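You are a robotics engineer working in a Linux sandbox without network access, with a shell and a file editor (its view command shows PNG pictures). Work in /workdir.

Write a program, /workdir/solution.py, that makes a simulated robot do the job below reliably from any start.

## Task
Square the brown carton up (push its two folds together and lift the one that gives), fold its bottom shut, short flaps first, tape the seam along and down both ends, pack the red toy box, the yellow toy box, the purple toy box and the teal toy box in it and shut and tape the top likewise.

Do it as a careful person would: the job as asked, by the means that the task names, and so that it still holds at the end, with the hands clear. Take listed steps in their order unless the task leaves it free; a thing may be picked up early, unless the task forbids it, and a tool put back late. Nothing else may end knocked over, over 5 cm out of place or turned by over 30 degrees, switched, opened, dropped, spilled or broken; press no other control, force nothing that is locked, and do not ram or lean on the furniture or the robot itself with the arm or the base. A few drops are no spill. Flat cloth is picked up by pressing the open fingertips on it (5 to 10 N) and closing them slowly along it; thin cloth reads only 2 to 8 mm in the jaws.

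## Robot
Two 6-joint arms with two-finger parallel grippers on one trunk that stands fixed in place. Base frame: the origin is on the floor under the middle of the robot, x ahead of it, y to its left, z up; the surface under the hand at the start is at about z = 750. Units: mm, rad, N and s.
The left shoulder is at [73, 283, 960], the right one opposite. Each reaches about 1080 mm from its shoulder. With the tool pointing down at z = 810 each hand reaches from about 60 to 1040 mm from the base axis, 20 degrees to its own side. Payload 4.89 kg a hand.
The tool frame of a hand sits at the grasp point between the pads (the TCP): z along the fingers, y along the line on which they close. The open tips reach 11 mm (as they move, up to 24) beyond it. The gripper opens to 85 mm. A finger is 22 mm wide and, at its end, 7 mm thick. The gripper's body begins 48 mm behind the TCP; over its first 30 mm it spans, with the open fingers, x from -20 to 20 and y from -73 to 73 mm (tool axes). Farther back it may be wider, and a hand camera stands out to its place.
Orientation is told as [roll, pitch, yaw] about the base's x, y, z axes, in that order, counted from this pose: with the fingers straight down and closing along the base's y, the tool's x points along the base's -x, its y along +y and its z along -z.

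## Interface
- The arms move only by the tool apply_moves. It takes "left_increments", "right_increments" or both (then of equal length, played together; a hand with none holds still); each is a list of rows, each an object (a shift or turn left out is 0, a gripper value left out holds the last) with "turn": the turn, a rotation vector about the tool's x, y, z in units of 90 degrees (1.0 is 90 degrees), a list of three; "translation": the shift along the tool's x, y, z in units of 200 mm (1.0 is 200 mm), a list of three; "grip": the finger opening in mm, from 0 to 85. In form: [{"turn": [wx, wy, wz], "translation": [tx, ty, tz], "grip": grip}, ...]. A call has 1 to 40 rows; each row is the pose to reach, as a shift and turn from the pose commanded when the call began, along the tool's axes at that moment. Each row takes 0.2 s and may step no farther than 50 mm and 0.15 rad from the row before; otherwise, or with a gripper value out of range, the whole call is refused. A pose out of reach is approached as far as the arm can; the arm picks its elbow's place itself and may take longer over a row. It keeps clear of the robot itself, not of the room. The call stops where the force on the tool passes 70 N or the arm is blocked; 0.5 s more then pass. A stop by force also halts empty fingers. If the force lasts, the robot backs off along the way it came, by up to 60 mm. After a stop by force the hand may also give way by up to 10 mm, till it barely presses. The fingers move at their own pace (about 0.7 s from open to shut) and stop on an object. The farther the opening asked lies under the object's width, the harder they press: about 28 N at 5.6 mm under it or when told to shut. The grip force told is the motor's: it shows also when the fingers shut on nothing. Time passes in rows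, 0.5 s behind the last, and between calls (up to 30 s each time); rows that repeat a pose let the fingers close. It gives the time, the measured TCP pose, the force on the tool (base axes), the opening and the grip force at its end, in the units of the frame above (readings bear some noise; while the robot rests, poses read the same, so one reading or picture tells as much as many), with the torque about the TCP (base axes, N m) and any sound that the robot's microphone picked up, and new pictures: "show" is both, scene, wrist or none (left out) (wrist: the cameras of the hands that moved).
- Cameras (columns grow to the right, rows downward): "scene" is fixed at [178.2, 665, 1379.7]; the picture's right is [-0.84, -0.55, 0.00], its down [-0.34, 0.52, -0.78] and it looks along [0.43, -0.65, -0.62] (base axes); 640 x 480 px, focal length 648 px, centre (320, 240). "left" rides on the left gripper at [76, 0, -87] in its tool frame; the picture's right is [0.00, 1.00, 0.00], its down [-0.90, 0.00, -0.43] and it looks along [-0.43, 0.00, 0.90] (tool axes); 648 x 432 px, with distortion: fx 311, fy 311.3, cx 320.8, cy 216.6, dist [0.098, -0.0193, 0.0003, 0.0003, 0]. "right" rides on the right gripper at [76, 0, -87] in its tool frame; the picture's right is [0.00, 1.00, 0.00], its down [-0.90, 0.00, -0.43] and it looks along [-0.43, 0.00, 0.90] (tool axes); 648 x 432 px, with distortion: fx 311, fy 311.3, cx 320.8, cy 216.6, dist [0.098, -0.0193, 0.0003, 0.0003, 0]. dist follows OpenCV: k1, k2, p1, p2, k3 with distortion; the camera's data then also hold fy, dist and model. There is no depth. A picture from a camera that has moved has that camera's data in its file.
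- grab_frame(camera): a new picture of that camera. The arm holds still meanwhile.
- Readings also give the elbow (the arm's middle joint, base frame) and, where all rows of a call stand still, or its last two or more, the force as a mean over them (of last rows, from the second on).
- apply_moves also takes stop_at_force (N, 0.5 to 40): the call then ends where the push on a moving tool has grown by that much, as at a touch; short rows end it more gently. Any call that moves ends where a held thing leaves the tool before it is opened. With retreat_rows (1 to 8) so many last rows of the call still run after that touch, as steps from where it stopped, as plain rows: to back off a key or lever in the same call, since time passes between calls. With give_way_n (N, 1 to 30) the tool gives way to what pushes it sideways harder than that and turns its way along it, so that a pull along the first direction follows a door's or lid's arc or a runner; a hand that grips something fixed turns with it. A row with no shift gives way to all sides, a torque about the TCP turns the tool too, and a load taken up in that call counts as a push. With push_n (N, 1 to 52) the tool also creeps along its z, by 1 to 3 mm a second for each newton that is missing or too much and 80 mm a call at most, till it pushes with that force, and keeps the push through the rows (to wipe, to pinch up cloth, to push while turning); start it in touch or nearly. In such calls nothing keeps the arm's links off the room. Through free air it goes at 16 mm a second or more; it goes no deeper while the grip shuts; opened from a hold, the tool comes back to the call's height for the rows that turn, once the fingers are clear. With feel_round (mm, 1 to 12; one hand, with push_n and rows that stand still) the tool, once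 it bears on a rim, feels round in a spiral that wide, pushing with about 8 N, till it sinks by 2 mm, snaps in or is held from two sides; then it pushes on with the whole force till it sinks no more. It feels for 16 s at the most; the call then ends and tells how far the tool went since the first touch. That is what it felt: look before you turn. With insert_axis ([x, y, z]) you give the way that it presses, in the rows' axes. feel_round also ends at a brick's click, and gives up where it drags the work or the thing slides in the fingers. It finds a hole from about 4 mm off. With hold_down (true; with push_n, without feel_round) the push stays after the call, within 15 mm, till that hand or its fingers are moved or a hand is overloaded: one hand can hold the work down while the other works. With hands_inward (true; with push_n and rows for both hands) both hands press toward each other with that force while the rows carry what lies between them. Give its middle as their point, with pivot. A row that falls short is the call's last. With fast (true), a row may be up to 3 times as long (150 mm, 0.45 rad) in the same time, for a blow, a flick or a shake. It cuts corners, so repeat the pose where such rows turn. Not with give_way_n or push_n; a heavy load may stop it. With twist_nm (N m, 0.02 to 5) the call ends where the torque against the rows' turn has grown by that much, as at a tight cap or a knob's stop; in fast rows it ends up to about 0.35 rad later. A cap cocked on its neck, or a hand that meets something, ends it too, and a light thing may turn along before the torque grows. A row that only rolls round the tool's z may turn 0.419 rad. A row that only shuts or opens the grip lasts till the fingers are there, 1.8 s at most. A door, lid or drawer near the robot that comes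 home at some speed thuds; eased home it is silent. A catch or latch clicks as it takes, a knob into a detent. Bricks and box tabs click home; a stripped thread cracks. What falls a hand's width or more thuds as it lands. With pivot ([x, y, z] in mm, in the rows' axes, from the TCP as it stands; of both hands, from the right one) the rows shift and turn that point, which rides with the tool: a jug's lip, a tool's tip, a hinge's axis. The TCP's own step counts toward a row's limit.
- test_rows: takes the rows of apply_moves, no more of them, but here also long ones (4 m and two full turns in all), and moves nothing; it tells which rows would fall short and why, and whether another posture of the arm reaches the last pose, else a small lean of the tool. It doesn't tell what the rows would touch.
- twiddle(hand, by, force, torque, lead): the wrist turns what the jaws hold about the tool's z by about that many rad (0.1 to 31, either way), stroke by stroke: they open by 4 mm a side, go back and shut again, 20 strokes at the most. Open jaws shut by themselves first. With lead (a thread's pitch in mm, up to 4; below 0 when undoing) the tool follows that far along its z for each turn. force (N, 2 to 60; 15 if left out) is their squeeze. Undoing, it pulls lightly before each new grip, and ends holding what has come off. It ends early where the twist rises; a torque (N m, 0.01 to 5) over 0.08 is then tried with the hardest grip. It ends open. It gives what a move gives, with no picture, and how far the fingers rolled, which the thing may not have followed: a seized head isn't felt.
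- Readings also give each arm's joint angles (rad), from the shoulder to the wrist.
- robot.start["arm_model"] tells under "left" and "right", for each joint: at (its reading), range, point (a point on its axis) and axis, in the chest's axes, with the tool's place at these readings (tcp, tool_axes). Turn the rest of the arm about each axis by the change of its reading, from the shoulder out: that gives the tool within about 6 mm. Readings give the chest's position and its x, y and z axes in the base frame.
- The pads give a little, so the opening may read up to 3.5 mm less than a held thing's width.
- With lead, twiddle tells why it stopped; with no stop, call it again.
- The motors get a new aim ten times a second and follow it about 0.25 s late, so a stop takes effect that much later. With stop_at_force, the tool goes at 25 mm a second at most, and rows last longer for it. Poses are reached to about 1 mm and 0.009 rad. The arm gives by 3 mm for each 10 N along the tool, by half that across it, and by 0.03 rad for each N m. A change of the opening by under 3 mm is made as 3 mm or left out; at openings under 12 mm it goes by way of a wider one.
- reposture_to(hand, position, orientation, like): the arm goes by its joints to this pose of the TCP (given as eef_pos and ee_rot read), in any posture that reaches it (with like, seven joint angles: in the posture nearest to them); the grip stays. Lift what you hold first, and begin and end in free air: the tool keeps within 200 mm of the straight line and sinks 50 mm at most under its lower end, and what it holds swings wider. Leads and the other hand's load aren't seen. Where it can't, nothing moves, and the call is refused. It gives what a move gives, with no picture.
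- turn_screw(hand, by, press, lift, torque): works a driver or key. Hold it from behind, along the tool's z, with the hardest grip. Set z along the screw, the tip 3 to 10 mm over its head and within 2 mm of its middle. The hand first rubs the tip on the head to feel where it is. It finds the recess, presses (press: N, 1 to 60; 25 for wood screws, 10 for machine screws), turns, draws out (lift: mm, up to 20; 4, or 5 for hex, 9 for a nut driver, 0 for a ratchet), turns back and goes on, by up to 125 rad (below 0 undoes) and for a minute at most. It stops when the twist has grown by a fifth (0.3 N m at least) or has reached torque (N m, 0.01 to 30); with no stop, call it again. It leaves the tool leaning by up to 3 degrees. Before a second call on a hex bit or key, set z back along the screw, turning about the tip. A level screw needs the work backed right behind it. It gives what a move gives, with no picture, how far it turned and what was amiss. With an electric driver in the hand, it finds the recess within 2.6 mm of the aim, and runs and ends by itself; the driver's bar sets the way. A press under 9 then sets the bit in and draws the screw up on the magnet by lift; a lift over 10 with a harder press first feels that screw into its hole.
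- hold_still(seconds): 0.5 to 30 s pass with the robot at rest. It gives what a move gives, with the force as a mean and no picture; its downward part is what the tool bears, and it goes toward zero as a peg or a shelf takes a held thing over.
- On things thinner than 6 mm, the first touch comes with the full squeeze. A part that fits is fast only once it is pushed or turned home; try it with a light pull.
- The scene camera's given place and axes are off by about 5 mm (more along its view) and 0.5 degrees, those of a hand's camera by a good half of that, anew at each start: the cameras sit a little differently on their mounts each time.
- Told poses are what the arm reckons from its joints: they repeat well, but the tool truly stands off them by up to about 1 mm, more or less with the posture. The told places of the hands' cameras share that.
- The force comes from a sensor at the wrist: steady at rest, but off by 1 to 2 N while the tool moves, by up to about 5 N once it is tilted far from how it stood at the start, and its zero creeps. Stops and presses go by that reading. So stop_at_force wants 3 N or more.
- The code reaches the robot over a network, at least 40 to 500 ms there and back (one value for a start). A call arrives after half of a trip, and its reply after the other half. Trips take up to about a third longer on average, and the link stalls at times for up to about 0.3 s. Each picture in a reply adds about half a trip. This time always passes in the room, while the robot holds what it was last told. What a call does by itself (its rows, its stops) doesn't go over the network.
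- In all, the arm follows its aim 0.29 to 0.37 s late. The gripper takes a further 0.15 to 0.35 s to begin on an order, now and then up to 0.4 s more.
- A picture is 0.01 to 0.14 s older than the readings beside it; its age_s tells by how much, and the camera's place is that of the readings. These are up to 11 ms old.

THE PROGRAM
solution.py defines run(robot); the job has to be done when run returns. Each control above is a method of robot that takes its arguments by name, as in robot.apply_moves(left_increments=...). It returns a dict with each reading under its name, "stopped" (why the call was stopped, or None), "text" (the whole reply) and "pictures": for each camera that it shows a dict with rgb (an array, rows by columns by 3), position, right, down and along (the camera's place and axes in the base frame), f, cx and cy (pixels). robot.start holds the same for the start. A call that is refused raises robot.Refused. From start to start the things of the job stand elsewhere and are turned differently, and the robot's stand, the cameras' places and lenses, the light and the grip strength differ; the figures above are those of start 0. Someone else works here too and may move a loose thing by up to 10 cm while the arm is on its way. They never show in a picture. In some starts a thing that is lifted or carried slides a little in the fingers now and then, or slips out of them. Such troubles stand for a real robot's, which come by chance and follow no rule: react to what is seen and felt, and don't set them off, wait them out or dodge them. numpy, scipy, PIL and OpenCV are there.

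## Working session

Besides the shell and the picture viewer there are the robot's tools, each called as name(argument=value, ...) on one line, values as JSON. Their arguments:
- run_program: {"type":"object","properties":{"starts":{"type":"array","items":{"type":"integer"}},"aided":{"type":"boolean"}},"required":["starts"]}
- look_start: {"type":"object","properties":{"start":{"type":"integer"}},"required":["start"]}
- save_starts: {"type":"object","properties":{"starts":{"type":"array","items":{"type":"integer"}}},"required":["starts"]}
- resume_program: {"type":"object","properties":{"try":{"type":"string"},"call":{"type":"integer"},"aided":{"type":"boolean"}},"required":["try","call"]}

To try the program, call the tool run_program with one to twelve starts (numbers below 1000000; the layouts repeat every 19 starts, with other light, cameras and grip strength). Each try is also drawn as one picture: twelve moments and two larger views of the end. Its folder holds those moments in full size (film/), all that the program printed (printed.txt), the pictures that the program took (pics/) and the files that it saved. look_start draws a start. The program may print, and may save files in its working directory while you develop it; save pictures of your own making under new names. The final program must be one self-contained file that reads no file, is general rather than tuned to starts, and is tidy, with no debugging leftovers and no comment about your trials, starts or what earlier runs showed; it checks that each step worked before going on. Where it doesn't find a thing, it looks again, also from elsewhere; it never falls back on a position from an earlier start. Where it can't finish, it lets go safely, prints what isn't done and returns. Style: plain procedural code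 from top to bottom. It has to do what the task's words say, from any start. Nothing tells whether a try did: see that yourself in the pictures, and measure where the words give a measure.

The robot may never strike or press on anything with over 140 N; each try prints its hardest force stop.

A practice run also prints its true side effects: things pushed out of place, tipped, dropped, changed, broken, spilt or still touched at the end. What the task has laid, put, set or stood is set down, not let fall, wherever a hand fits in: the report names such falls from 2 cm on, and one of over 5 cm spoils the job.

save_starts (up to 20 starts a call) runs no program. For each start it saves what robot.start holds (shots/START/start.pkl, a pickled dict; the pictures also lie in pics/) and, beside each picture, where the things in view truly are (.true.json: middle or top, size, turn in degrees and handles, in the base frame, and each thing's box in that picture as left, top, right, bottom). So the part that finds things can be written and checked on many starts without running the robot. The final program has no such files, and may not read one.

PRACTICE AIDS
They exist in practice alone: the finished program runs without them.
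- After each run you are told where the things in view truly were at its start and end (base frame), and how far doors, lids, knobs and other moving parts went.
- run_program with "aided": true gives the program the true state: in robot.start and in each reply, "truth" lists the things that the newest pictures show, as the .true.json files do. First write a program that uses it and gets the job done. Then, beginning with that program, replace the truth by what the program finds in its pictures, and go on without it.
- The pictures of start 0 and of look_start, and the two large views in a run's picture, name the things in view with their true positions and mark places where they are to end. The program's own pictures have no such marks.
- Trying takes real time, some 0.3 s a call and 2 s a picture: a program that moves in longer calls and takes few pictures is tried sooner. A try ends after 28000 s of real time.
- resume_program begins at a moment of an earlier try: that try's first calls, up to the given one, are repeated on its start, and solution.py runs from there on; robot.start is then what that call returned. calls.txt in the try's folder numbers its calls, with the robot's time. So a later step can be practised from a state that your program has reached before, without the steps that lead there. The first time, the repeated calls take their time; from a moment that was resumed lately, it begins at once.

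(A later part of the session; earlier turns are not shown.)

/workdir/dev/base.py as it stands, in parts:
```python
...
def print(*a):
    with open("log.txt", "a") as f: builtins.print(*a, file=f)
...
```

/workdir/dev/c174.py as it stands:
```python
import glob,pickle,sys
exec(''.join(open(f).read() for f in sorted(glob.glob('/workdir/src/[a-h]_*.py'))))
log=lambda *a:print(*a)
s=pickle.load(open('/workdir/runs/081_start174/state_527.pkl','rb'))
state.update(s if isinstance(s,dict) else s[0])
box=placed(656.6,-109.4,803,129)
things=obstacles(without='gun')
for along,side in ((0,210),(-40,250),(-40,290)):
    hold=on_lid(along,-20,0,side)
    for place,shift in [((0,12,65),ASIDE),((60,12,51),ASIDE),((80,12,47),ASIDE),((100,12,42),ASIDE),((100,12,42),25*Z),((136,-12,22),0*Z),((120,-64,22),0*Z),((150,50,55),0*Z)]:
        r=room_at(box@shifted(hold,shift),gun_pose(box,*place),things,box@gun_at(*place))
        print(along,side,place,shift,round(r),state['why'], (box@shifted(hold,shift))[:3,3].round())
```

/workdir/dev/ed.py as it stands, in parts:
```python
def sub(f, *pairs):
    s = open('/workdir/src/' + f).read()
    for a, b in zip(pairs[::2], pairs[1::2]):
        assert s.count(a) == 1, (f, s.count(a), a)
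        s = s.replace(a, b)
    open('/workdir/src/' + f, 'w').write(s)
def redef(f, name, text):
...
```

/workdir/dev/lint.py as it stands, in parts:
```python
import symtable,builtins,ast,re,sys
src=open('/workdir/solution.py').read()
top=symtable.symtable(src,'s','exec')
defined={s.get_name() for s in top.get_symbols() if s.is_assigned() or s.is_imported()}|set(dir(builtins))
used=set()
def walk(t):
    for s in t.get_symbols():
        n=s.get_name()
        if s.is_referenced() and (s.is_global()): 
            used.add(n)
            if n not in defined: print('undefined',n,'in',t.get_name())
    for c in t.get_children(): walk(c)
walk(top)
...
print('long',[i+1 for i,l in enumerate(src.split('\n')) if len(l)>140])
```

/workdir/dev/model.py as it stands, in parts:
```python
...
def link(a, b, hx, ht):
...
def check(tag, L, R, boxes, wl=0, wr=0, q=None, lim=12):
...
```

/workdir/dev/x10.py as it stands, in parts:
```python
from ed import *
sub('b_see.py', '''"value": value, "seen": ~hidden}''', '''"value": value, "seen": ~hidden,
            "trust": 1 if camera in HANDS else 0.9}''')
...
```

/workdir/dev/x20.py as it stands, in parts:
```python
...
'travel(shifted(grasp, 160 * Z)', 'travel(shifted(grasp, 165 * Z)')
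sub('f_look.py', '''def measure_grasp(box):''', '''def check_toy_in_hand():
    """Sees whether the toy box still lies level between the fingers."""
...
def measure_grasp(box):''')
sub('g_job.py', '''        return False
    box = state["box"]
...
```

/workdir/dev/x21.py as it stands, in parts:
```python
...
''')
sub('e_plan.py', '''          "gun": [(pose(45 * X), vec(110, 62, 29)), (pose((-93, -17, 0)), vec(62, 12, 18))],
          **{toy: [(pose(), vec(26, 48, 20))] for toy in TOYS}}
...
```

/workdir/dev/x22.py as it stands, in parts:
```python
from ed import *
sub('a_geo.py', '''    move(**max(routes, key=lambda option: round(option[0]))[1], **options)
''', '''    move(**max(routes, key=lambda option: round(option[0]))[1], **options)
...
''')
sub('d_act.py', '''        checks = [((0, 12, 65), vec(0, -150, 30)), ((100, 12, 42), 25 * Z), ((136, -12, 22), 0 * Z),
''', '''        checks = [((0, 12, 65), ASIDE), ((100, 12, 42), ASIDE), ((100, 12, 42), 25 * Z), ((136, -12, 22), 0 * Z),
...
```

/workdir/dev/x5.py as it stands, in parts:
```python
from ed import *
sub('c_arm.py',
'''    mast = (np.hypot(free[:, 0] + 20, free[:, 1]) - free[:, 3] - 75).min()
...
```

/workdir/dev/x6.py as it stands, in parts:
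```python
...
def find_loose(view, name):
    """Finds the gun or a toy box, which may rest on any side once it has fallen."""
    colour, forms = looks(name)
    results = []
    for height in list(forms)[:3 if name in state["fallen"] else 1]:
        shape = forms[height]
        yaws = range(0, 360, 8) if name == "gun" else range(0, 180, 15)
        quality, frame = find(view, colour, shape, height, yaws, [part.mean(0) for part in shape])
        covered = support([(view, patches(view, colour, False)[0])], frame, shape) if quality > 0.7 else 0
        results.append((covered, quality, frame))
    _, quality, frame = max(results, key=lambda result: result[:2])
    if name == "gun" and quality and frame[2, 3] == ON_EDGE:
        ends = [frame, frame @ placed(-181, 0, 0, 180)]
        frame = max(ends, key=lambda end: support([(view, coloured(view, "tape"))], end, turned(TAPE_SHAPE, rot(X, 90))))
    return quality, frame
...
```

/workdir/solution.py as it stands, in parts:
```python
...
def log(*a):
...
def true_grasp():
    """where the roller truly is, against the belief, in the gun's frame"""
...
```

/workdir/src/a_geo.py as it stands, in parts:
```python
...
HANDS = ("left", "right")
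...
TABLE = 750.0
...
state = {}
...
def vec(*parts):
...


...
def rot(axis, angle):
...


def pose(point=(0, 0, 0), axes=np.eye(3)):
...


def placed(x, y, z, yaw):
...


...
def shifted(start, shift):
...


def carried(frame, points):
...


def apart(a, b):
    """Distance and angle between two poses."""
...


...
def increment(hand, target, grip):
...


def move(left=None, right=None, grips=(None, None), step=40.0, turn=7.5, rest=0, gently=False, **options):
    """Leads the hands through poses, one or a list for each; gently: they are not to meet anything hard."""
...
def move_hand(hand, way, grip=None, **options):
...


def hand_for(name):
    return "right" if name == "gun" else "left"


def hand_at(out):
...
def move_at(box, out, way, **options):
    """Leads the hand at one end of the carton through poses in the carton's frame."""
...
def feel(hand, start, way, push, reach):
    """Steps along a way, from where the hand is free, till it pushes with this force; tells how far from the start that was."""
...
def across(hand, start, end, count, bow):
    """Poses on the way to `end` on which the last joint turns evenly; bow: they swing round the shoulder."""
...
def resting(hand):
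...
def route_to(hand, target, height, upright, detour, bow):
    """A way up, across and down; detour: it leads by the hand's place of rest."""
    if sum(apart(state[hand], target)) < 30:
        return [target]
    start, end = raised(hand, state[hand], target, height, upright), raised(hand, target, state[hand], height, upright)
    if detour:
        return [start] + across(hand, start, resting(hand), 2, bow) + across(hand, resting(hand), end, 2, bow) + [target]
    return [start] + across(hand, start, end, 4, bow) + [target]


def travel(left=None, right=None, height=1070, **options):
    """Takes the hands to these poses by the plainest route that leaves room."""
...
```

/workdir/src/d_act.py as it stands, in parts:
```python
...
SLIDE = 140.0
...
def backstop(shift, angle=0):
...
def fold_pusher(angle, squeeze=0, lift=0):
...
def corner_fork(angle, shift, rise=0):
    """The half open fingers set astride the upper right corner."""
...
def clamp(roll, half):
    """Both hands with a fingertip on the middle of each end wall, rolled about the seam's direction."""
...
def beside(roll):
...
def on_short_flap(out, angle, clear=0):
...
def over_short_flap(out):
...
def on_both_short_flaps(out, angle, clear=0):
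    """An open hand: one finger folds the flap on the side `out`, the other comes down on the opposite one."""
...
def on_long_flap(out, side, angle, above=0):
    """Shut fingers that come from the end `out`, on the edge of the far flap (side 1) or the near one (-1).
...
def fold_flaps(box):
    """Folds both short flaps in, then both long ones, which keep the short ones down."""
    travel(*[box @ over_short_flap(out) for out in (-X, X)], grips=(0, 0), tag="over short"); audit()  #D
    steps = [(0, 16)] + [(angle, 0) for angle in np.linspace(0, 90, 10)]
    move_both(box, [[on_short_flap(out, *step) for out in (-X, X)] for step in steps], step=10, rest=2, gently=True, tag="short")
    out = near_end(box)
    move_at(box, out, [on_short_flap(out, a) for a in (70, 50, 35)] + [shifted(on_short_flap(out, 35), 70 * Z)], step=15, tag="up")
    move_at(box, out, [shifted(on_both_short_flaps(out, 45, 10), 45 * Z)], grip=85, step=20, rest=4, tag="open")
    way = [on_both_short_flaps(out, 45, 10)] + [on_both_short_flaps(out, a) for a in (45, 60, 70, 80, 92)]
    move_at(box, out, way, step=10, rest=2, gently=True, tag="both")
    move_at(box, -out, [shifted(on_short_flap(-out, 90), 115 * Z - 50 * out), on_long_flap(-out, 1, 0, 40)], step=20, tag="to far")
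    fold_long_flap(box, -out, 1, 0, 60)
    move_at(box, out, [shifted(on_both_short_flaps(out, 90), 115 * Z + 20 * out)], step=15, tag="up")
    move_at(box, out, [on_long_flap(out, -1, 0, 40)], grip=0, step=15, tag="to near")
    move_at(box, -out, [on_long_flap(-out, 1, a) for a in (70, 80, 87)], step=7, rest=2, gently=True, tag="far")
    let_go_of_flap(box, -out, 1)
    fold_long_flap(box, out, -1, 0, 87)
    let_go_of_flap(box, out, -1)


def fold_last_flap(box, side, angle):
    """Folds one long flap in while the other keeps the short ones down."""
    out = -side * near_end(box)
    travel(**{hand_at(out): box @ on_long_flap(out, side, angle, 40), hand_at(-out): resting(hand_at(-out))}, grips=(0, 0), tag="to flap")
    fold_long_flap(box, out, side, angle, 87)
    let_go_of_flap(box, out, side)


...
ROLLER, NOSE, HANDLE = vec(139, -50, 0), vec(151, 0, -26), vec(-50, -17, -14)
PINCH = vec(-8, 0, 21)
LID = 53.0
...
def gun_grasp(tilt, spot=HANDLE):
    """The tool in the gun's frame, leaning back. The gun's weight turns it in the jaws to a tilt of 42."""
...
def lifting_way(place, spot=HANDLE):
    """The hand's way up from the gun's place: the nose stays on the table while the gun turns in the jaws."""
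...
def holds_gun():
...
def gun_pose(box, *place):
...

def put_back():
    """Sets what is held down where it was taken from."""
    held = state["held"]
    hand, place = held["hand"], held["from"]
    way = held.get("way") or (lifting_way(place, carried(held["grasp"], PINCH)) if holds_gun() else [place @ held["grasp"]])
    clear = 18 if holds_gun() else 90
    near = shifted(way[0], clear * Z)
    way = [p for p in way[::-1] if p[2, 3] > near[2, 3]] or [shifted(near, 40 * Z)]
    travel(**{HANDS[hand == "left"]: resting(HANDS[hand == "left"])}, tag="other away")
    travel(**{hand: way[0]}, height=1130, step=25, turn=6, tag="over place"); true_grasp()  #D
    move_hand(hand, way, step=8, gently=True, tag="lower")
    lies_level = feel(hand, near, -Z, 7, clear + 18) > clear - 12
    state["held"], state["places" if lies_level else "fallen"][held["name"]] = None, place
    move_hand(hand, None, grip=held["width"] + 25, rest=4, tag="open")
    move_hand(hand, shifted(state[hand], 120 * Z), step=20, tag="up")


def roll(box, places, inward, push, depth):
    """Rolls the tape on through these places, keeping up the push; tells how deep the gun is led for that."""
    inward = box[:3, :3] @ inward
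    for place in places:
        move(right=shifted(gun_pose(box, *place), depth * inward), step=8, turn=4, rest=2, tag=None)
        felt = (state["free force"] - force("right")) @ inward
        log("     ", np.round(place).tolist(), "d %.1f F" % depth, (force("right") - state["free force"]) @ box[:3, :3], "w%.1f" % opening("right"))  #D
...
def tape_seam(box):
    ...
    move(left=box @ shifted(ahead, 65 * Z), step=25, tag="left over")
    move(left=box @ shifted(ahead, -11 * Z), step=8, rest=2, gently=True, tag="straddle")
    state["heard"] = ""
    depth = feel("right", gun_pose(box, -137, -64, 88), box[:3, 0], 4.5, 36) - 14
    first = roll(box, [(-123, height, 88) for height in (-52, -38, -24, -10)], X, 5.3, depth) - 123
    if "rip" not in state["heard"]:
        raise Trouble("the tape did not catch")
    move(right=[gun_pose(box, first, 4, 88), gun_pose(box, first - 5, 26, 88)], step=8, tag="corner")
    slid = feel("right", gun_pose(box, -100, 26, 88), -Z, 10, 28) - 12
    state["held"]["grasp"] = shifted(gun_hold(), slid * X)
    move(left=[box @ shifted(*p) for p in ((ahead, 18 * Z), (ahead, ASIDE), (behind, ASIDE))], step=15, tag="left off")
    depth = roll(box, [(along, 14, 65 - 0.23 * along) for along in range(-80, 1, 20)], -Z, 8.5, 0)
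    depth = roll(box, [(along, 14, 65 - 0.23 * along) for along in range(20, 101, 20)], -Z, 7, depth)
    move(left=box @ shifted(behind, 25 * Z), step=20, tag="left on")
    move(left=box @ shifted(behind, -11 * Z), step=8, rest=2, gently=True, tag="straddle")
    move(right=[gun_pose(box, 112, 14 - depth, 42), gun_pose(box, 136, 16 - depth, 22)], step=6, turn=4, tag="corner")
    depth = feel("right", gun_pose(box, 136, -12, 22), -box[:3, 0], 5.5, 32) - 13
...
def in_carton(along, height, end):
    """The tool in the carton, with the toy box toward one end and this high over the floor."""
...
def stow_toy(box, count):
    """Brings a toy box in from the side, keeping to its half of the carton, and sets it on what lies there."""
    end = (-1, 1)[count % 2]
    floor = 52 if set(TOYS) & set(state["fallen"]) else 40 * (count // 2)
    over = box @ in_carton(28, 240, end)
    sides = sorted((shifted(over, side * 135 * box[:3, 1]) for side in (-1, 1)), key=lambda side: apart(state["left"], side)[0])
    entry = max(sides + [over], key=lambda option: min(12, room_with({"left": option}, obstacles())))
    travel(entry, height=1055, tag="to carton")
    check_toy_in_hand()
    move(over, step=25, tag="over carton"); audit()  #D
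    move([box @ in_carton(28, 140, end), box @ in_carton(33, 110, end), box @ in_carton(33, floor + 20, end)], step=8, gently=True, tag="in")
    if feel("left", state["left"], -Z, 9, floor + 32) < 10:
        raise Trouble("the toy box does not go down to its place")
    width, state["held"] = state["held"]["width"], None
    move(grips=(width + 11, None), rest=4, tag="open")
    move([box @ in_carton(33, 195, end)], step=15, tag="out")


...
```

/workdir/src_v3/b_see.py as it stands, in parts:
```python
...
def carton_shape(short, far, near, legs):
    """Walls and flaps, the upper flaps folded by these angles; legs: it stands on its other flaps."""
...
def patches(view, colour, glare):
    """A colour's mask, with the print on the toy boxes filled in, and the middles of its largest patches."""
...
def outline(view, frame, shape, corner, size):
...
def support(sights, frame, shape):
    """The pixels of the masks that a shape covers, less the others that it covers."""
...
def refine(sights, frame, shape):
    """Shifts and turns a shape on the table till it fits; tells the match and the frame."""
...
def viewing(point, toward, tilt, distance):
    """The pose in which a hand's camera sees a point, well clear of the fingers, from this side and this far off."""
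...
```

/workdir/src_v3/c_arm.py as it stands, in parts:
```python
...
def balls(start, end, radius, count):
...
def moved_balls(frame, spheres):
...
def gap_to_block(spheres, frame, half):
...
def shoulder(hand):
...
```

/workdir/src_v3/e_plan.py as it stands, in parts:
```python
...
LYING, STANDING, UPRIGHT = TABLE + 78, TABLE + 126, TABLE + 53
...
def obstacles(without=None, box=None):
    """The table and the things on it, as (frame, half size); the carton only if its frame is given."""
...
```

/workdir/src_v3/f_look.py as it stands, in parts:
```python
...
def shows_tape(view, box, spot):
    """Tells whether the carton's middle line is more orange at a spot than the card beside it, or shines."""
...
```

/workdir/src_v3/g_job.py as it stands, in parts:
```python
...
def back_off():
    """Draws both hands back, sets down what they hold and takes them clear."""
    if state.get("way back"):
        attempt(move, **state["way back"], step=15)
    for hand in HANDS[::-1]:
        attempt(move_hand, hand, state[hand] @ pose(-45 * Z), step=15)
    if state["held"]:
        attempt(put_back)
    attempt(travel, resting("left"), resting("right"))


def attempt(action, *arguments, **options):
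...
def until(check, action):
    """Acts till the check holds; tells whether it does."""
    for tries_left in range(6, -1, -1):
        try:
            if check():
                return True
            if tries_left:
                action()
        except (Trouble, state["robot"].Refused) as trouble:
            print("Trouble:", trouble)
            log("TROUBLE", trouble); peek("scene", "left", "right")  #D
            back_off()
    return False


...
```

```bash
cd /workdir; sed -i 's/for along,side in ((0,210),(-40,250),(-40,290)):/for along,side in ((-40,290),):/; s/((100,12,42),25\*Z),((136/((100,12,42),25*Z),((80,12,47),25*Z),((60,12,51),25*Z),((100,12,42),vec(0,-100,30)),((100,12,42),vec(-30,-150,30)),((100,12,42),vec(-60,-150,30)),((100,12,42),vec(0,-150,0)),((136/' dev/c174.py; python3 dev/c174.py; time python3 dev/dry.py 0 v 3 16 9 12
```

```text
-40 290 (0, 12, 65) [   0. -150.   30.] 18 Lfar [812. -37. 901.]
-40 290 (60, 12, 51) [   0. -150.   30.] 18 Lfar [812. -37. 901.]
-40 290 (80, 12, 47) [   0. -150.   30.] 18 Lfar [812. -37. 901.]
-40 290 (100, 12, 42) [   0. -150.   30.] -16 arms [812. -37. 901.]
-40 290 (100, 12, 42) [ 0.  0. 25.] 27 arms [ 696. -131.  896.]
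-40 290 (80, 12, 47) [ 0.  0. 25.] 26 arms [ 696. -131.  896.]
-40 290 (60, 12, 51) [ 0.  0. 25.] 3 arms [ 696. -131.  896.]
-40 290 (100, 12, 42) [   0. -100.   30.] 13 arms [773. -68. 901.]
-40 290 (100, 12, 42) [ -30. -150.   30.] -8 Lfar [831. -60. 901.]
-40 290 (100, 12, 42) [ -60. -150.   30.] -34 Lfar [850. -83. 901.]
-40 290 (100, 12, 42) [   0. -150.    0.] -18 arms [812. -37. 871.]
-40 290 (136, -12, 22) [0. 0. 0.] 18 arms [ 696. -131.  871.]
-40 290 (120, -64, 22) [0. 0. 0.] 17 Rmast [ 696. -131.  871.]
-40 290 (150, 50, 55) [0. 0. 0.] 14 arms [ 696. -131.  871.]
3 (68s): [sq 3] [roll1 30@674,-164,-80] [fold1 27@627,-150,135] [roll2 21@667,-190,-70] [roll3 27@667,-190,-70] [red 24@634,-164,-50] [fold2 17@681,-130,135] [tape2 21@681,-130,135]
16 (76s): [sq -90] [sq 32@794,-206,-70] DRAG [roll1 19@754,-213,-90] [fold1 24@674,-200,144] [roll2 16@734,-133,-80] [roll3 20@734,-133,100] [red 15@694,-140,-110] [yellow 29@674,-160,-130] [fold2 16@681,-107,135] [tape2 20@681,-107,135]
9 (45s): [sq 25] [roll1 46@406,-153,-80] [fold1 25@406,-73,-110] tape1/lean:-2arms [roll2 34@386,-153,-70] [fold2 26@426,-73,-110] tape2/lean:-2arms
12 (40s): [sq 9] [roll1 20@461,-99,-70] [fold1 26@461,-139,-120] tape1/lean:-2arms [roll2 25@461,-79,-70] [fold2 26@461,-99,-110] tape2/lean:-2arms
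real	1m56.979s
user	3m47.923s
sys	0m0.091s
```

```bash
cd /workdir; cat > dev/x23.py <<'E'
from ed import *
sub('d_act.py', '''gun_pose(box, -100, 26, 88), -Z, 10, 28) - 12''', '''gun_pose(box, -100, 26, 88), -Z, 10, 36) - 12''')
E
cd dev; python3 x23.py; cd ../src; python3 build.py final; cd ..; python3 dev/lint.py; wc solution.py; awk 'length>120' solution.py | wc -l; awk 'length>130' solution.py | wc -l; grep -n "tag\|log(\|#D\|peek\|audit\|why" solution.py; python3 -m pyflakes solution.py 2>&1 | head
```

```text
ok 1690
unused globals ['run']
long [484, 1182]
 1690 10044 76259 solution.py
39
15
python3.13: No module named pyflakes
```

```bash
cd /workdir; awk 'length>120 {print NR": "$0}' solution.py
```

```text
167:         calls = {hand + "_increments": [increment(hand, row[hand], grips[hand]) for row in rows[:count]] for hand in ways}
230:     """Steps along a way, from where the hand is free, till it pushes with this force; tells how far from the start that was."""
246:     """A pose over the target. Where the arm does not reach so far, it is drawn toward the way's other end or the shoulder."""
291:         return [start] + across(hand, start, resting(hand), 2, bow) + across(hand, resting(hand), end, 2, bow) + [target]
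302:     for more, upright, detours, bow in itertools.product((0, 70), (False, True), ((), ("left",), ("right",), HANDS), (False, True)):
304:             route = {hand: route_to(hand, target, height + more, upright, hand in detours, bow) for hand, target in targets.items()}
397:     hue, saturation, value = cv2.split(cv2.cvtColor((image / state["casts"][camera]).astype(np.float32), cv2.COLOR_RGB2HSV))
402:     return {"camera": place, "lens": lens, "hue": (hue + 60) % 360 - 60, "saturation": saturation, "value": value, "seen": ~hidden,
448:     """How well a shape covers the mask, from 0 to 1; what is hidden or out of the picture counts a little against it."""
460:     return sum(np.sum((outline(view, frame, shape, (0, 0), mask.shape[::-1]) > 127) * (2.0 * mask - view["seen"])) for view, mask in sights)
484:         start = minimize(cost, start, method="Nelder-Mead", options={"initial_simplex": simplex, "xatol": 0.05, "fatol": 1e9, "maxfev": 250}).x
505:             quality, frame = refine([(view, mask)], max(guesses, key=lambda guess: support([(view, mask)], guess, shape)), shape)
536:             results.append((support([(view, patches(view, colour, False)[0])], frame, shape) * (quality > 0.7), quality, frame))
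559:                     score += weight * brown[at[..., 1].clip(0, brown.shape[0] - 1), at[..., 0].clip(0, brown.shape[1] - 1)].mean(1)
594: HAND_BALLS = np.array([(0, side * y, z, r) for y, z, r in ((20, 0, 16), (40, -25, 20), (52, -65, 22), (20, -62, 24)) for side in (-1, 1)]
595:                       + [(0, 0, -112, 40), (0, 0, -145, 41), (-42, 0, -100, 25), (82, 0, -101, 27), (54, 0, -117, 22)], float)
605:     """An arm's wrist, its way toward the other arm, its link before the wrist and its span from the shoulder to that link."""
635:     end = np.vstack([balls(knuckle, wrist, 48, 3), balls(wrist, wrist + 105 * tool[:3, 2], 42, 3), moved_balls(tool, HAND_BALLS)]
638:     mast = min((np.hypot(free[:, 0] + 20, free[:, 1]) - free[:, 3] - 75).min(), gap_to_block(free, pose(TABLE * Z), (170, 600, 68)))
801:     way = [on_long_flap(out, side, a, np.interp(a, (20, 60), (above, 0))) for a in np.linspace(first_angle, last_angle, 14)]
816:     move_at(box, out, [on_short_flap(out, a) for a in (70, 50, 35)] + [shifted(on_short_flap(out, 35), 70 * Z)], step=15)
833:     travel(**{hand_at(out): box @ on_long_flap(out, side, angle, 40), hand_at(-out): resting(hand_at(-out))}, grips=(0, 0))
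866:     way = [place @ pose(NOSE, rot(Y, angle)) @ pose(-NOSE) @ gun_grasp(tilt + angle, spot) for angle in np.linspace(0, 42 - tilt, 6)]
886:         checks = [((-160, 65, 88), vec(0, -200, 70)), ((-150, -62, 88), 65 * Z), ((-150, -62, 88), 0 * Z), ((-105, 22, 88), 15 * Z)]
922:     """Takes the gun by its handle and lifts it; tells the hand's tilt. The jaws turn the gun a little where the wrist cannot."""
947:     way = held.get("way") or (lifting_way(place, carried(held["grasp"], PINCH)) if holds_gun() else [place @ held["grasp"]])
1043:     sides = sorted((shifted(over, side * 135 * box[:3, 1]) for side in (-1, 1)), key=lambda side: apart(state["left"], side)[0])
1048:     move([box @ in_carton(28, 140, end), box @ in_carton(33, 110, end), box @ in_carton(33, floor + 20, end)], step=8, gently=True)
1064:         arc = [pose((0, 23 * side, 5), rot(X, -side * angle)) @ pose(-23 * side * Y) @ tool for angle in range(0, 56, 11)]
1083:     """The hand's way, from the last pose to the first, that swings the hanging gun over and drags it down onto its back."""
1094:     places = [state["gun's place"] @ placed(0, y, 0, yaw) for y in (0, 60, -60) for yaw in (0, 180, 30, -30, 150, 210, 60, -60, 120, 240)]
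1173:     for left, right in ((backstop(0), fold_pusher(0)), (backstop(0, 90), fold_pusher(90)), (backstop(0, 30), corner_fork(30, 14, 70)),
1182:         pairs = [[box @ p for p in pair] for box, angle in ((start, roll), (end, roll + quarter)) for pair in (clamp(angle, 135), beside(angle))]
1222:     for pair in ((over_short_flap(out), over_short_flap(-out)), (on_both_short_flaps(out, 90), on_long_flap(-out, 1, 0)),
1327:     """A view of a point from above, with the camera on the first of these sides that leaves room, slanted more if need be."""
1379:     results = [refine([(view, patches(view, colour, glare)[0])], expected, forms[expected[2, 3]]) for glare in (False, True)]
1418:             options = [{**{other: resting(other) for other in HANDS}, hand: box @ viewing(0 * Z, rot(Z, -out[0] * swing) @ out, tilt, 390)}
1550:         return placed(*numbers[:2], height, numbers[2]), carton_shape(short, *np.clip(numbers[3:], 0, 90), height == STANDING)
1580:     ends = [shows_tape(view, box, 112 * out + (LID - down) * Z) for view, out in zip(views, (-X, X)) for down in (12, 24, 36)]
```

```bash
cd /workdir; cat > dev/x24.py <<'E'
from ed import *
sub('a_geo.py',
'''        calls = {hand + "_increments": [increment(hand, row[hand], grips[hand]) for row in rows[:count]] for hand in ways}
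''','''        calls = {hand + "_increments": [increment(hand, row[hand], grips[hand]) for row in rows[:count]]
                 for hand in ways}
''',
'''    """Steps along a way, from where the hand is free, till it pushes with this force; tells how far from the start that was."""
''','''    """Steps along a way, from where the hand is free, till it pushes with this force; tells how far it went."""
''',
'''    """A pose over the target. Where the arm does not reach so far, it is drawn toward the way's other end or the shoulder."""
''','''    """A pose over the target; if that is out of reach, it is drawn toward the way's other end or the shoulder."""
''',
'''    if detour:
        return [start] + across(hand, start, resting(hand), 2, bow) + across(hand, resting(hand), end, 2, bow) + [target]
    return [start] + across(hand, start, end, 4, bow) + [target]
''','''    if detour:
        return [start, *across(hand, start, resting(hand), 2, bow), *across(hand, resting(hand), end, 2, bow), target]
    return [start, *across(hand, start, end, 4, bow), target]
''',
'''    for more, upright, detours, bow in itertools.product((0, 70), (False, True), ((), ("left",), ("right",), HANDS), (False, True)):
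        if set(detours) <= set(targets):
            route = {hand: route_to(hand, target, height + more, upright, hand in detours, bow) for hand, target in targets.items()}
''','''    kinds = itertools.product((0, 70), (False, True), ((), ("left",), ("right",), HANDS), (False, True))
    for more, upright, detours, bow in kinds:
        if set(detours) <= set(targets):
            route = {hand: route_to(hand, target, height + more, upright, hand in detours, bow)
                     for hand, target in targets.items()}
''')
sub('b_see.py',
'''    hue, saturation, value = cv2.split(cv2.cvtColor((image / state["casts"][camera]).astype(np.float32), cv2.COLOR_RGB2HSV))
''','''    image = (image / state["casts"][camera]).astype(np.float32)
    hue, saturation, value = cv2.split(cv2.cvtColor(image, cv2.COLOR_RGB2HSV))
''',
'''    return {"camera": place, "lens": lens, "hue": (hue + 60) % 360 - 60, "saturation": saturation, "value": value, "seen": ~hidden,
            "trust": 1 if camera in HANDS else 0.9}
''','''    return {"camera": place, "lens": lens, "hue": (hue + 60) % 360 - 60, "saturation": saturation, "value": value,
            "seen": ~hidden, "trust": 1 if camera in HANDS else 0.9}
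''',
'''    """How well a shape covers the mask, from 0 to 1; what is hidden or out of the picture counts a little against it."""
''','''    """How well a shape covers the mask, from 0 to 1; what is hidden or out of the picture counts a little against."""
''',
'''    return sum(np.sum((outline(view, frame, shape, (0, 0), mask.shape[::-1]) > 127) * (2.0 * mask - view["seen"])) for view, mask in sights)
''','''    return sum(np.sum((outline(view, frame, shape, (0, 0), mask.shape[::-1]) > 127) * (2.0 * mask - view["seen"]))
               for view, mask in sights)
''',
'''        start = minimize(cost, start, method="Nelder-Mead", options={"initial_simplex": simplex, "xatol": 0.05, "fatol": 1e9, "maxfev": 250}).x
''','''        options = {"initial_simplex": simplex, "xatol": 0.05, "fatol": 1e9, "maxfev": 250}
        start = minimize(cost, start, method="Nelder-Mead", options=options).x
''',
'''            quality, frame = refine([(view, mask)], max(guesses, key=lambda guess: support([(view, mask)], guess, shape)), shape)
''','''            first = max(guesses, key=lambda guess: support([(view, mask)], guess, shape))
            quality, frame = refine([(view, mask)], first, shape)
''',
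'''            results.append((support([(view, patches(view, colour, False)[0])], frame, shape) * (quality > 0.7), quality, frame))
''','''            covered = support([(view, patches(view, colour, False)[0])], frame, shape)
            results.append((covered * (quality > 0.7), quality, frame))
''',
'''                    score += weight * brown[at[..., 1].clip(0, brown.shape[0] - 1), at[..., 0].clip(0, brown.shape[1] - 1)].mean(1)
''','''                    at = at.clip(0, np.array(brown.shape[::-1]) - 1)
                    score += weight * brown[at[..., 1], at[..., 0]].mean(1)
''')
sub('c_arm.py',
'''HAND_BALLS = np.array([(0, side * y, z, r) for y, z, r in ((20, 0, 16), (40, -25, 20), (52, -65, 22), (20, -62, 24)) for side in (-1, 1)]
                      + [(0, 0, -112, 40), (0, 0, -145, 41), (-42, 0, -100, 25), (82, 0, -101, 27), (54, 0, -117, 22)], float)
''','''# x, y, z and radius
HAND_BALLS = np.vstack([[(0, side * y, z, radius) for side in (-1, 1)
                         for y, z, radius in ((20, 0, 16), (40, -25, 20), (52, -65, 22), (20, -62, 24))],
                        (0, 0, -112, 40), (0, 0, -145, 41), (-42, 0, -100, 25), (82, 0, -101, 27), (54, 0, -117, 22)])
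''',
'''    """An arm's wrist, its way toward the other arm, its link before the wrist and its span from the shoulder to that link."""
''','''    """An arm's wrist, its way toward the other arm, its link before the wrist and its span from shoulder to link."""
''',
'''    end = np.vstack([balls(knuckle, wrist, 48, 3), balls(wrist, wrist + 105 * tool[:3, 2], 42, 3), moved_balls(tool, HAND_BALLS)]
                    + ([] if load is None else [load]))
''','''    end = np.vstack([balls(knuckle, wrist, 48, 3), balls(wrist, wrist + 105 * tool[:3, 2], 42, 3),
                     moved_balls(tool, HAND_BALLS)] + ([] if load is None else [load]))
''',
'''    mast = min((np.hypot(free[:, 0] + 20, free[:, 1]) - free[:, 3] - 75).min(), gap_to_block(free, pose(TABLE * Z), (170, 600, 68)))
''','''    mast = min((np.hypot(free[:, 0] + 20, free[:, 1]) - free[:, 3] - 75).min(),
               gap_to_block(free, pose(TABLE * Z), (170, 600, 68)))
''')
sub('d_act.py',
'''    way = [on_long_flap(out, side, a, np.interp(a, (20, 60), (above, 0))) for a in np.linspace(first_angle, last_angle, 14)]
''','''    angles = np.linspace(first_angle, last_angle, 14)
    way = [on_long_flap(out, side, angle, np.interp(angle, (20, 60), (above, 0))) for angle in angles]
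''',
'''    move_at(box, out, [on_short_flap(out, a) for a in (70, 50, 35)] + [shifted(on_short_flap(out, 35), 70 * Z)], step=15, tag="up")
''','''    way = [on_short_flap(out, a) for a in (70, 50, 35)]
    move_at(box, out, way + [shifted(way[-1], 70 * Z)], step=15, tag="up")
''',
'''    travel(**{hand_at(out): box @ on_long_flap(out, side, angle, 40), hand_at(-out): resting(hand_at(-out))}, grips=(0, 0), tag="to flap")
''','''    hand, other = hand_at(out), hand_at(-out)
    travel(**{hand: box @ on_long_flap(out, side, angle, 40), other: resting(other)}, grips=(0, 0), tag="to flap")
''',
'''    way = [place @ pose(NOSE, rot(Y, angle)) @ pose(-NOSE) @ gun_grasp(tilt + angle, spot) for angle in np.linspace(0, 42 - tilt, 6)]
''','''    way = [place @ pose(NOSE, rot(Y, angle)) @ pose(-NOSE) @ gun_grasp(tilt + angle, spot)
           for angle in np.linspace(0, 42 - tilt, 6)]
''',
'''        checks = [((-160, 65, 88), vec(0, -200, 70)), ((-150, -62, 88), 65 * Z), ((-150, -62, 88), 0 * Z), ((-105, 22, 88), 15 * Z)]
''','''        checks = [((-160, 65, 88), vec(0, -200, 70)), ((-150, -62, 88), 65 * Z), ((-150, -62, 88), 0 * Z),
                  ((-105, 22, 88), 15 * Z)]
''',
'''    """Takes the gun by its handle and lifts it; tells the hand's tilt. The jaws turn the gun a little where the wrist cannot."""
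''','''    """Lifts the gun by its handle; tells the hand's tilt. The jaws turn the gun a little where the wrist cannot."""
''',
'''    sides = sorted((shifted(over, side * 135 * box[:3, 1]) for side in (-1, 1)), key=lambda side: apart(state["left"], side)[0])
''','''    sides = [shifted(over, side * 135 * box[:3, 1]) for side in (-1, 1)]
    sides.sort(key=lambda side: apart(state["left"], side)[0])
''',
'''    move([box @ in_carton(28, 140, end), box @ in_carton(33, 110, end), box @ in_carton(33, floor + 20, end)], step=8, gently=True, tag="in")
''','''    move([box @ in_carton(*spot, end) for spot in ((28, 140), (33, 110), (33, floor + 20))], step=8, gently=True, tag="in")
''',
'''        arc = [pose((0, 23 * side, 5), rot(X, -side * angle)) @ pose(-23 * side * Y) @ tool for angle in range(0, 56, 11)]
''','''        arc = [pose((0, 23 * side, 5), rot(X, -side * a)) @ pose(-23 * side * Y) @ tool for a in range(0, 56, 11)]
''',
'''    """The hand's way, from the last pose to the first, that swings the hanging gun over and drags it down onto its back."""
''','''    """The hand's way, from the last pose to the first, that swings the hanging gun over and lays it on its back."""
''',
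'''    places = [state["gun's place"] @ placed(0, y, 0, yaw) for y in (0, 60, -60) for yaw in (0, 180, 30, -30, 150, 210, 60, -60, 120, 240)]
''','''    yaws = (0, 180, 30, -30, 150, 210, 60, -60, 120, 240)
    places = [state["gun's place"] @ placed(0, y, 0, yaw) for y in (0, 60, -60) for yaw in yaws]
''')
redef('d_act.py','put_back','''
def put_back():
    """Sets what is held down where it was taken from, or on what has been put there since."""
    held = state["held"]
    hand, other, place = held["hand"], other_hand(held["hand"]), held["from"]
    way = lifting_way(place, carried(held["grasp"], PINCH)) if holds_gun() else [place @ held["grasp"]]
    way = held.get("way", way)
    clear = 18 if holds_gun() else 90
    near = shifted(way[0], clear * Z)
    way = [p for p in way[::-1] if p[2, 3] > near[2, 3]] or [shifted(near, 40 * Z)]
    travel(**{other: resting(other)}, tag="other away")
    travel(**{hand: way[0]}, height=1130, step=25, turn=6, tag="over place"); true_grasp()  #D
    try:
        move_hand(hand, way, step=8, gently=True, tag="lower")
        lies_level = feel(hand, near, -Z, 7, clear + 18) > clear - 12
    except Trouble as trouble:
        print("Trouble:", trouble)
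        log("TROUBLE in put back", trouble)  #D
        lies_level = False
    state["held"], state["places" if lies_level else "fallen"][held["name"]] = None, place
    move_hand(hand, None, grip=held["width"] + 25, rest=4, tag="open")
    move_hand(hand, shifted(state[hand], 120 * Z), step=20, tag="up")
''')
sub('a_geo.py','''def hand_for(name):
''','''def other_hand(hand):
    return "right" if hand == "left" else "left"


def hand_for(name):
''')
sub('e_plan.py',
'''    for left, right in ((backstop(0), fold_pusher(0)), (backstop(0, 90), fold_pusher(90)), (backstop(0, 30), corner_fork(30, 14, 70)),
                        (backstop(SLIDE, 104), corner_fork(90, SLIDE + 30, 90))):
''','''    for left, right in ((backstop(0), fold_pusher(0)), (backstop(0, 90), fold_pusher(90)),
                        (backstop(0, 30), corner_fork(30, 14, 70)),
                        (backstop(SLIDE, 104), corner_fork(90, SLIDE + 30, 90))):
''',
'''        pairs = [[box @ p for p in pair] for box, angle in ((start, roll), (end, roll + quarter)) for pair in (clamp(angle, 135), beside(angle))]
''','''        pairs = [[box @ p for p in pair] for box, angle in ((start, roll), (end, roll + quarter))
                 for pair in (clamp(angle, 135), beside(angle))]
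''',
'''    for pair in ((over_short_flap(out), over_short_flap(-out)), (on_both_short_flaps(out, 90), on_long_flap(-out, 1, 0)),
''','''    for pair in ((over_short_flap(out), over_short_flap(-out)),
                 (on_both_short_flaps(out, 90), on_long_flap(-out, 1, 0)),
''')
sub('f_look.py',
'''    """A view of a point from above, with the camera on the first of these sides that leaves room, slanted more if need be."""
    other, things = HANDS[hand == "left"], obstacles(box=state.get("box"))
''','''    """A view of a point from above, from the first of these sides that leaves room; more slanted if need be."""
    other, things = other_hand(hand), obstacles(box=state.get("box"))
''',
'''    results = [refine([(view, patches(view, colour, glare)[0])], expected, forms[expected[2, 3]]) for glare in (False, True)]
''','''    results = [refine([(view, patches(view, colour, glare)[0])], expected, forms[expected[2, 3]])
               for glare in (False, True)]
''',
'''            options = [{**{other: resting(other) for other in HANDS}, hand: box @ viewing(0 * Z, rot(Z, -out[0] * swing) @ out, tilt, 390)}
''','''            other = other_hand(hand)
            options = [{hand: box @ viewing(0 * Z, rot(Z, -out[0] * swing) @ out, tilt, 390), other: resting(other)}
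''')
sub('g_job.py',
'''        return placed(*numbers[:2], height, numbers[2]), carton_shape(short, *np.clip(numbers[3:], 0, 90), height == STANDING)
''','''        shape = carton_shape(short, *np.clip(numbers[3:], 0, 90), height == STANDING)
        return placed(*numbers[:2], height, numbers[2]), shape
''',
'''    ends = [shows_tape(view, box, 112 * out + (LID - down) * Z) for view, out in zip(views, (-X, X)) for down in (12, 24, 36)]
''','''    ends = [shows_tape(view, box, 112 * out + (LID - down) * Z)
            for view, out in zip(views, (-X, X)) for down in (12, 24, 36)]
''',
'''        try:
            if check():
''','''        try:
            if state["held"]:
                put_back()
            if check():
''')
E
cd dev; python3 x24.py; cd ../src; python3 build.py final; cd ..; sed -i 's/>140/>120/' dev/lint.py; python3 dev/lint.py; sed -n 1,330p solution.py | sed -n 100,330p
```

```text
ok 1727
unused globals ['run']
long []
def leaning(toward, tilt, camera):
    """Axes of a tool that points down, its wrist tilted toward one side."""
    return axes_from(-Z * cos(tilt) - toward * sin(tilt), camera)


def tip_reach(opening):
    return np.sqrt(57.0 ** 2 - (opening / 2 - 6) ** 2) - 32.8


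def touching(point, normal, axes, opening=0, finger=0):
    """Tool pose in which a fingertip meets a surface; finger -1 or 1 names one of the open pair."""
    half = vec(11, 3.5 if finger else 7, 0)
    middle = vec(0, finger * (opening / 2 + 3.5), tip_reach(opening))
    return pose(point - axes @ (middle - half * np.clip(4 * normal @ axes, -1, 1)), axes)


# ---------------------------------------------------------------- moving

def measured(hand):
    reply = state["reply"]
    return pose(reply[hand + "_eef_pos"], Rotation.from_euler("xyz", reply[hand + "_ee_rot"]).as_matrix() @ TOOL_DOWN)


def force(hand):
    reply = state["reply"]
    return np.array(reply.get(hand + "_mean force") or reply[hand + "_contact_force"], float)


def opening(hand):
    return state["reply"][hand + "_grip_width"]


def rows_through(ways, step, turn):
    """Cuts the hands' lists of poses into short rows that keep in step with each other."""
    legs = max(len(way) for way in ways.values())
    ways = {hand: [state[hand]] + way + way[-1:] * (legs - len(way)) for hand, way in ways.items()}
    rows = []
    for leg in range(legs):
        spans = [apart(way[leg], way[leg + 1]) for way in ways.values()]
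        count = max(1, int(np.ceil(max(max(d / step, a / turn) for d, a in spans) - 1e-6)))
        for i in range(1, count + 1):
            rows.append({hand: between(way[leg], way[leg + 1], i / count) for hand, way in ways.items()})
    return rows


def increment(hand, target, grip):
    change = np.linalg.inv(state[hand]) @ target
    row = {"translation": (change[:3, 3] / 200).tolist(),
           "turn": (Rotation.from_matrix(change[:3, :3]).as_rotvec() / (np.pi / 2)).tolist()}
    return row if grip is None else dict(row, grip=float(grip))


def move(left=None, right=None, grips=(None, None), step=40.0, turn=7.5, rest=0, gently=False, **options):
    """Leads the hands through poses, one or a list for each; gently: they are not to meet anything hard."""
    if gently:
        options["stop_at_force"] = 28
    grips = dict(zip(HANDS, grips))
    ways = {}
    for hand, way in zip(HANDS, (left, right)):
        if way is not None or grips[hand] is not None:
            ways[hand] = way if isinstance(way, list) else [state[hand] if way is None else way]
    rows = rows_through(ways, step, turn)
    rows += rows[-1:] * rest
    state["views"] = state["way back"] = None
    stops, passed = 0, [{hand: state[hand] for hand in ways}]
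    while rows:
        count = min(len(rows), 40, int(160 / turn))
        calls = {hand + "_increments": [increment(hand, row[hand], grips[hand]) for row in rows[:count]]
                 for hand in ways}
        reply = state["reply"] = state["robot"].apply_moves(**calls, **options)
        state["heard"] += reply["text"].partition("heard: ")[2].split("\n")[0] + " "
        state.update(rows[count - 1])
        stopped = reply["stopped"] or reply["text"].partition("out of reach")[2]
        if stopped:
            count = min(count, int((re.findall(r"row (\d+)", stopped) or [count])[0]))
            state.update({hand: measured(hand) for hand in (HANDS if "measured one" in stopped else ways)})
        check_hold()
        stops, passed = stops + bool(stopped), passed + rows[:count - 1]
        short_by, hand = max((apart(state[hand], rows[count - 1][hand])[0], hand) for hand in ways)
        if "left the tool" in stopped and stops < 9:
            count -= 1
        elif reply["stopped"]:
            raise Trouble("an arm met something")
        elif short_by > 15 or stops > 4:
            state["barred"][hand].append(rows[count - 1][hand])
            state["way back"] = {hand: [row[hand] for row in passed[:-4:-1]] for hand in ways}
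            raise Trouble("the %s arm does not reach its way" % hand)
        rows = rows[count:]
        if rows:
            rows = rows_through({hand: [rows[0][hand]] for hand in ways}, step, turn) + rows[1:]


def take_hold(name, width, grasp):
    """Notes what the fingers have shut on; grasp: the tool in the thing's frame."""
    hand = hand_for(name)
    if abs(opening(hand) - width) > 5:
        move_hand(hand, None, grip=width + 25, rest=3)
        raise Trouble("the fingers missed the %s" % NAMES[name])
    state["held"] = {"hand": hand, "name": name, "width": width, "grasp": grasp, "from": state["places"].pop(name)}


def check_hold():
    held = state["held"]
    if held and opening(held["hand"]) < held["width"] - 5:
        state["held"], state["fallen"][held["name"]] = None, state[held["hand"]]
        raise Trouble("the %s slipped out of the fingers" % NAMES[held["name"]])


def move_hand(hand, way, grip=None, **options):
    move(**{hand: way}, grips=[grip if other == hand else None for other in HANDS], **options)


def other_hand(hand):
    return "right" if hand == "left" else "left"


def hand_for(name):
    return "right" if name == "gun" else "left"


def hand_at(out):
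    return "right" if out[0] > 0 else "left"


def move_at(box, out, way, **options):
    """Leads the hand at one end of the carton through poses in the carton's frame."""
    move_hand(hand_at(out), [box @ p for p in way], **options)


def move_both(frame, pairs, **options):
    """Leads both hands through pairs of poses that are given in a thing's frame."""
    move([frame @ pair[0] for pair in pairs], [frame @ pair[1] for pair in pairs], **options)


def feel(hand, start, way, push, reach):
    """Steps along a way, from where the hand is free, till it pushes with this force; tells how far it went."""
    for depth in (0, -8, -16, -24):
        move_hand(hand, shifted(start, depth * way), step=15, rest=3)
        if -force(hand) @ way < 7:
            break
    state["free force"], felt = force(hand), 0.0
    while felt < push - 0.6:
        depth += np.clip((push - felt) * 0.3, 0.6, 3) if way[2] else np.clip((push - felt) * 1.2, 1, 5)
        if depth > reach:
            raise Trouble("the %s hand did not meet what it felt for" % hand)
        move_hand(hand, shifted(start, depth * way), rest=2)
        felt = (state["free force"] - force(hand)) @ way
    return depth


def raised(hand, target, other, height, upright):
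    """A pose over the target; if that is out of reach, it is drawn toward the way's other end or the shoulder."""
    axes = axes_from(-Z, target[:3, 0]) if upright else target[:3, :3]
    result = pose(target[:3, 3] + Z * max(0, height - target[2, 3]), axes)
    while np.linalg.norm(arm_plane(hand, result)[3]) > 800:
        along, inward = [heading(bearing(point - result[:3, 3])) for point in (other[:3, 3], shoulder(hand))]
        result = shifted(result, 8 * (along if along @ inward > 0.5 else inward))
    return result


def across(hand, start, end, count, bow):
    """Poses on the way to `end` on which the last joint turns evenly; bow: they swing round the shoulder."""
    first, last = twist(hand, start), twist(hand, end)
    spokes = [(bearing(v), np.linalg.norm(v[:2])) for v in (start[:3, 3] - shoulder(hand), end[:3, 3] - shoulder(hand))]
    way = []
    for part in np.arange(1, count) / count:
        step = between(start, twisted(hand, end, first), part)
        if bow:
            angle, radius = vec(1 - part, part) @ spokes
            step[:2, 3] = (shoulder(hand) + radius * heading(angle))[:2]
        way.append(twisted(hand, step, first + part * (last - first)))
    return way + [end]


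def resting(hand):
    return pose((320, 580 if hand == "left" else -580, 1120), TOOL_DOWN)


def room_with(poses, things):
    """The room with the hands in these poses, or where they are, and with what they hold."""
    left, right = [poses.get(hand, state[hand]) for hand in HANDS]
    return room_at(left, right, things, gun_held_at(right))


def way_room(ways):
    """The least room that the arms have on these ways."""
    things = obstacles()
    return min(room_with(row, things) for row in rows_through(ways, 50, 12))


def route_to(hand, target, height, upright, detour, bow):
    """A way up, across and down; detour: it leads by the hand's place of rest."""
    if sum(apart(state[hand], target)) < 30:
        return [target]
    start, end = raised(hand, state[hand], target, height, upright), raised(hand, target, state[hand], height, upright)
    if detour:
        return [start, *across(hand, start, resting(hand), 2, bow), *across(hand, resting(hand), end, 2, bow), target]
    return [start, *across(hand, start, end, 4, bow), target]


def travel(left=None, right=None, height=1070, **options):
    """Takes the hands to these poses by the plainest route that leaves room."""
    targets = {hand: target for hand, target in zip(HANDS, (left, right)) if target is not None}
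    here, there = room_with({}, obstacles()), room_with(targets, obstacles())
    if there < min(-55, here - 5):
        raise Trouble("the arms have no room where they are to go")
    enough, routes = min(8, here - 2, there - 2), []
    kinds = itertools.product((0, 70), (False, True), ((), ("left",), ("right",), HANDS), (False, True))
    for more, upright, detours, bow in kinds:
        if set(detours) <= set(targets):
            route = {hand: route_to(hand, target, height + more, upright, hand in detours, bow)
                     for hand, target in targets.items()}
            routes.append((way_room(route), route))
            if routes[-1][0] >= enough:
                break
    move(**max(routes, key=lambda option: round(option[0]))[1], **options)
    # After a stop the commanded pose is known only roughly; in free air it can be read off.
    state.update({hand: measured(hand) for hand in targets if apart(state[hand], measured(hand))[0] > 2})


# ---------------------------------------------------------------- shapes

def block(low, high):
    return np.array(list(itertools.product(*zip(low, high))), float)


def disc(middle, radius):
    return np.array([middle + radius * heading(a) for a in range(0, 360, 15)])


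def drum(x, y, radius):
```

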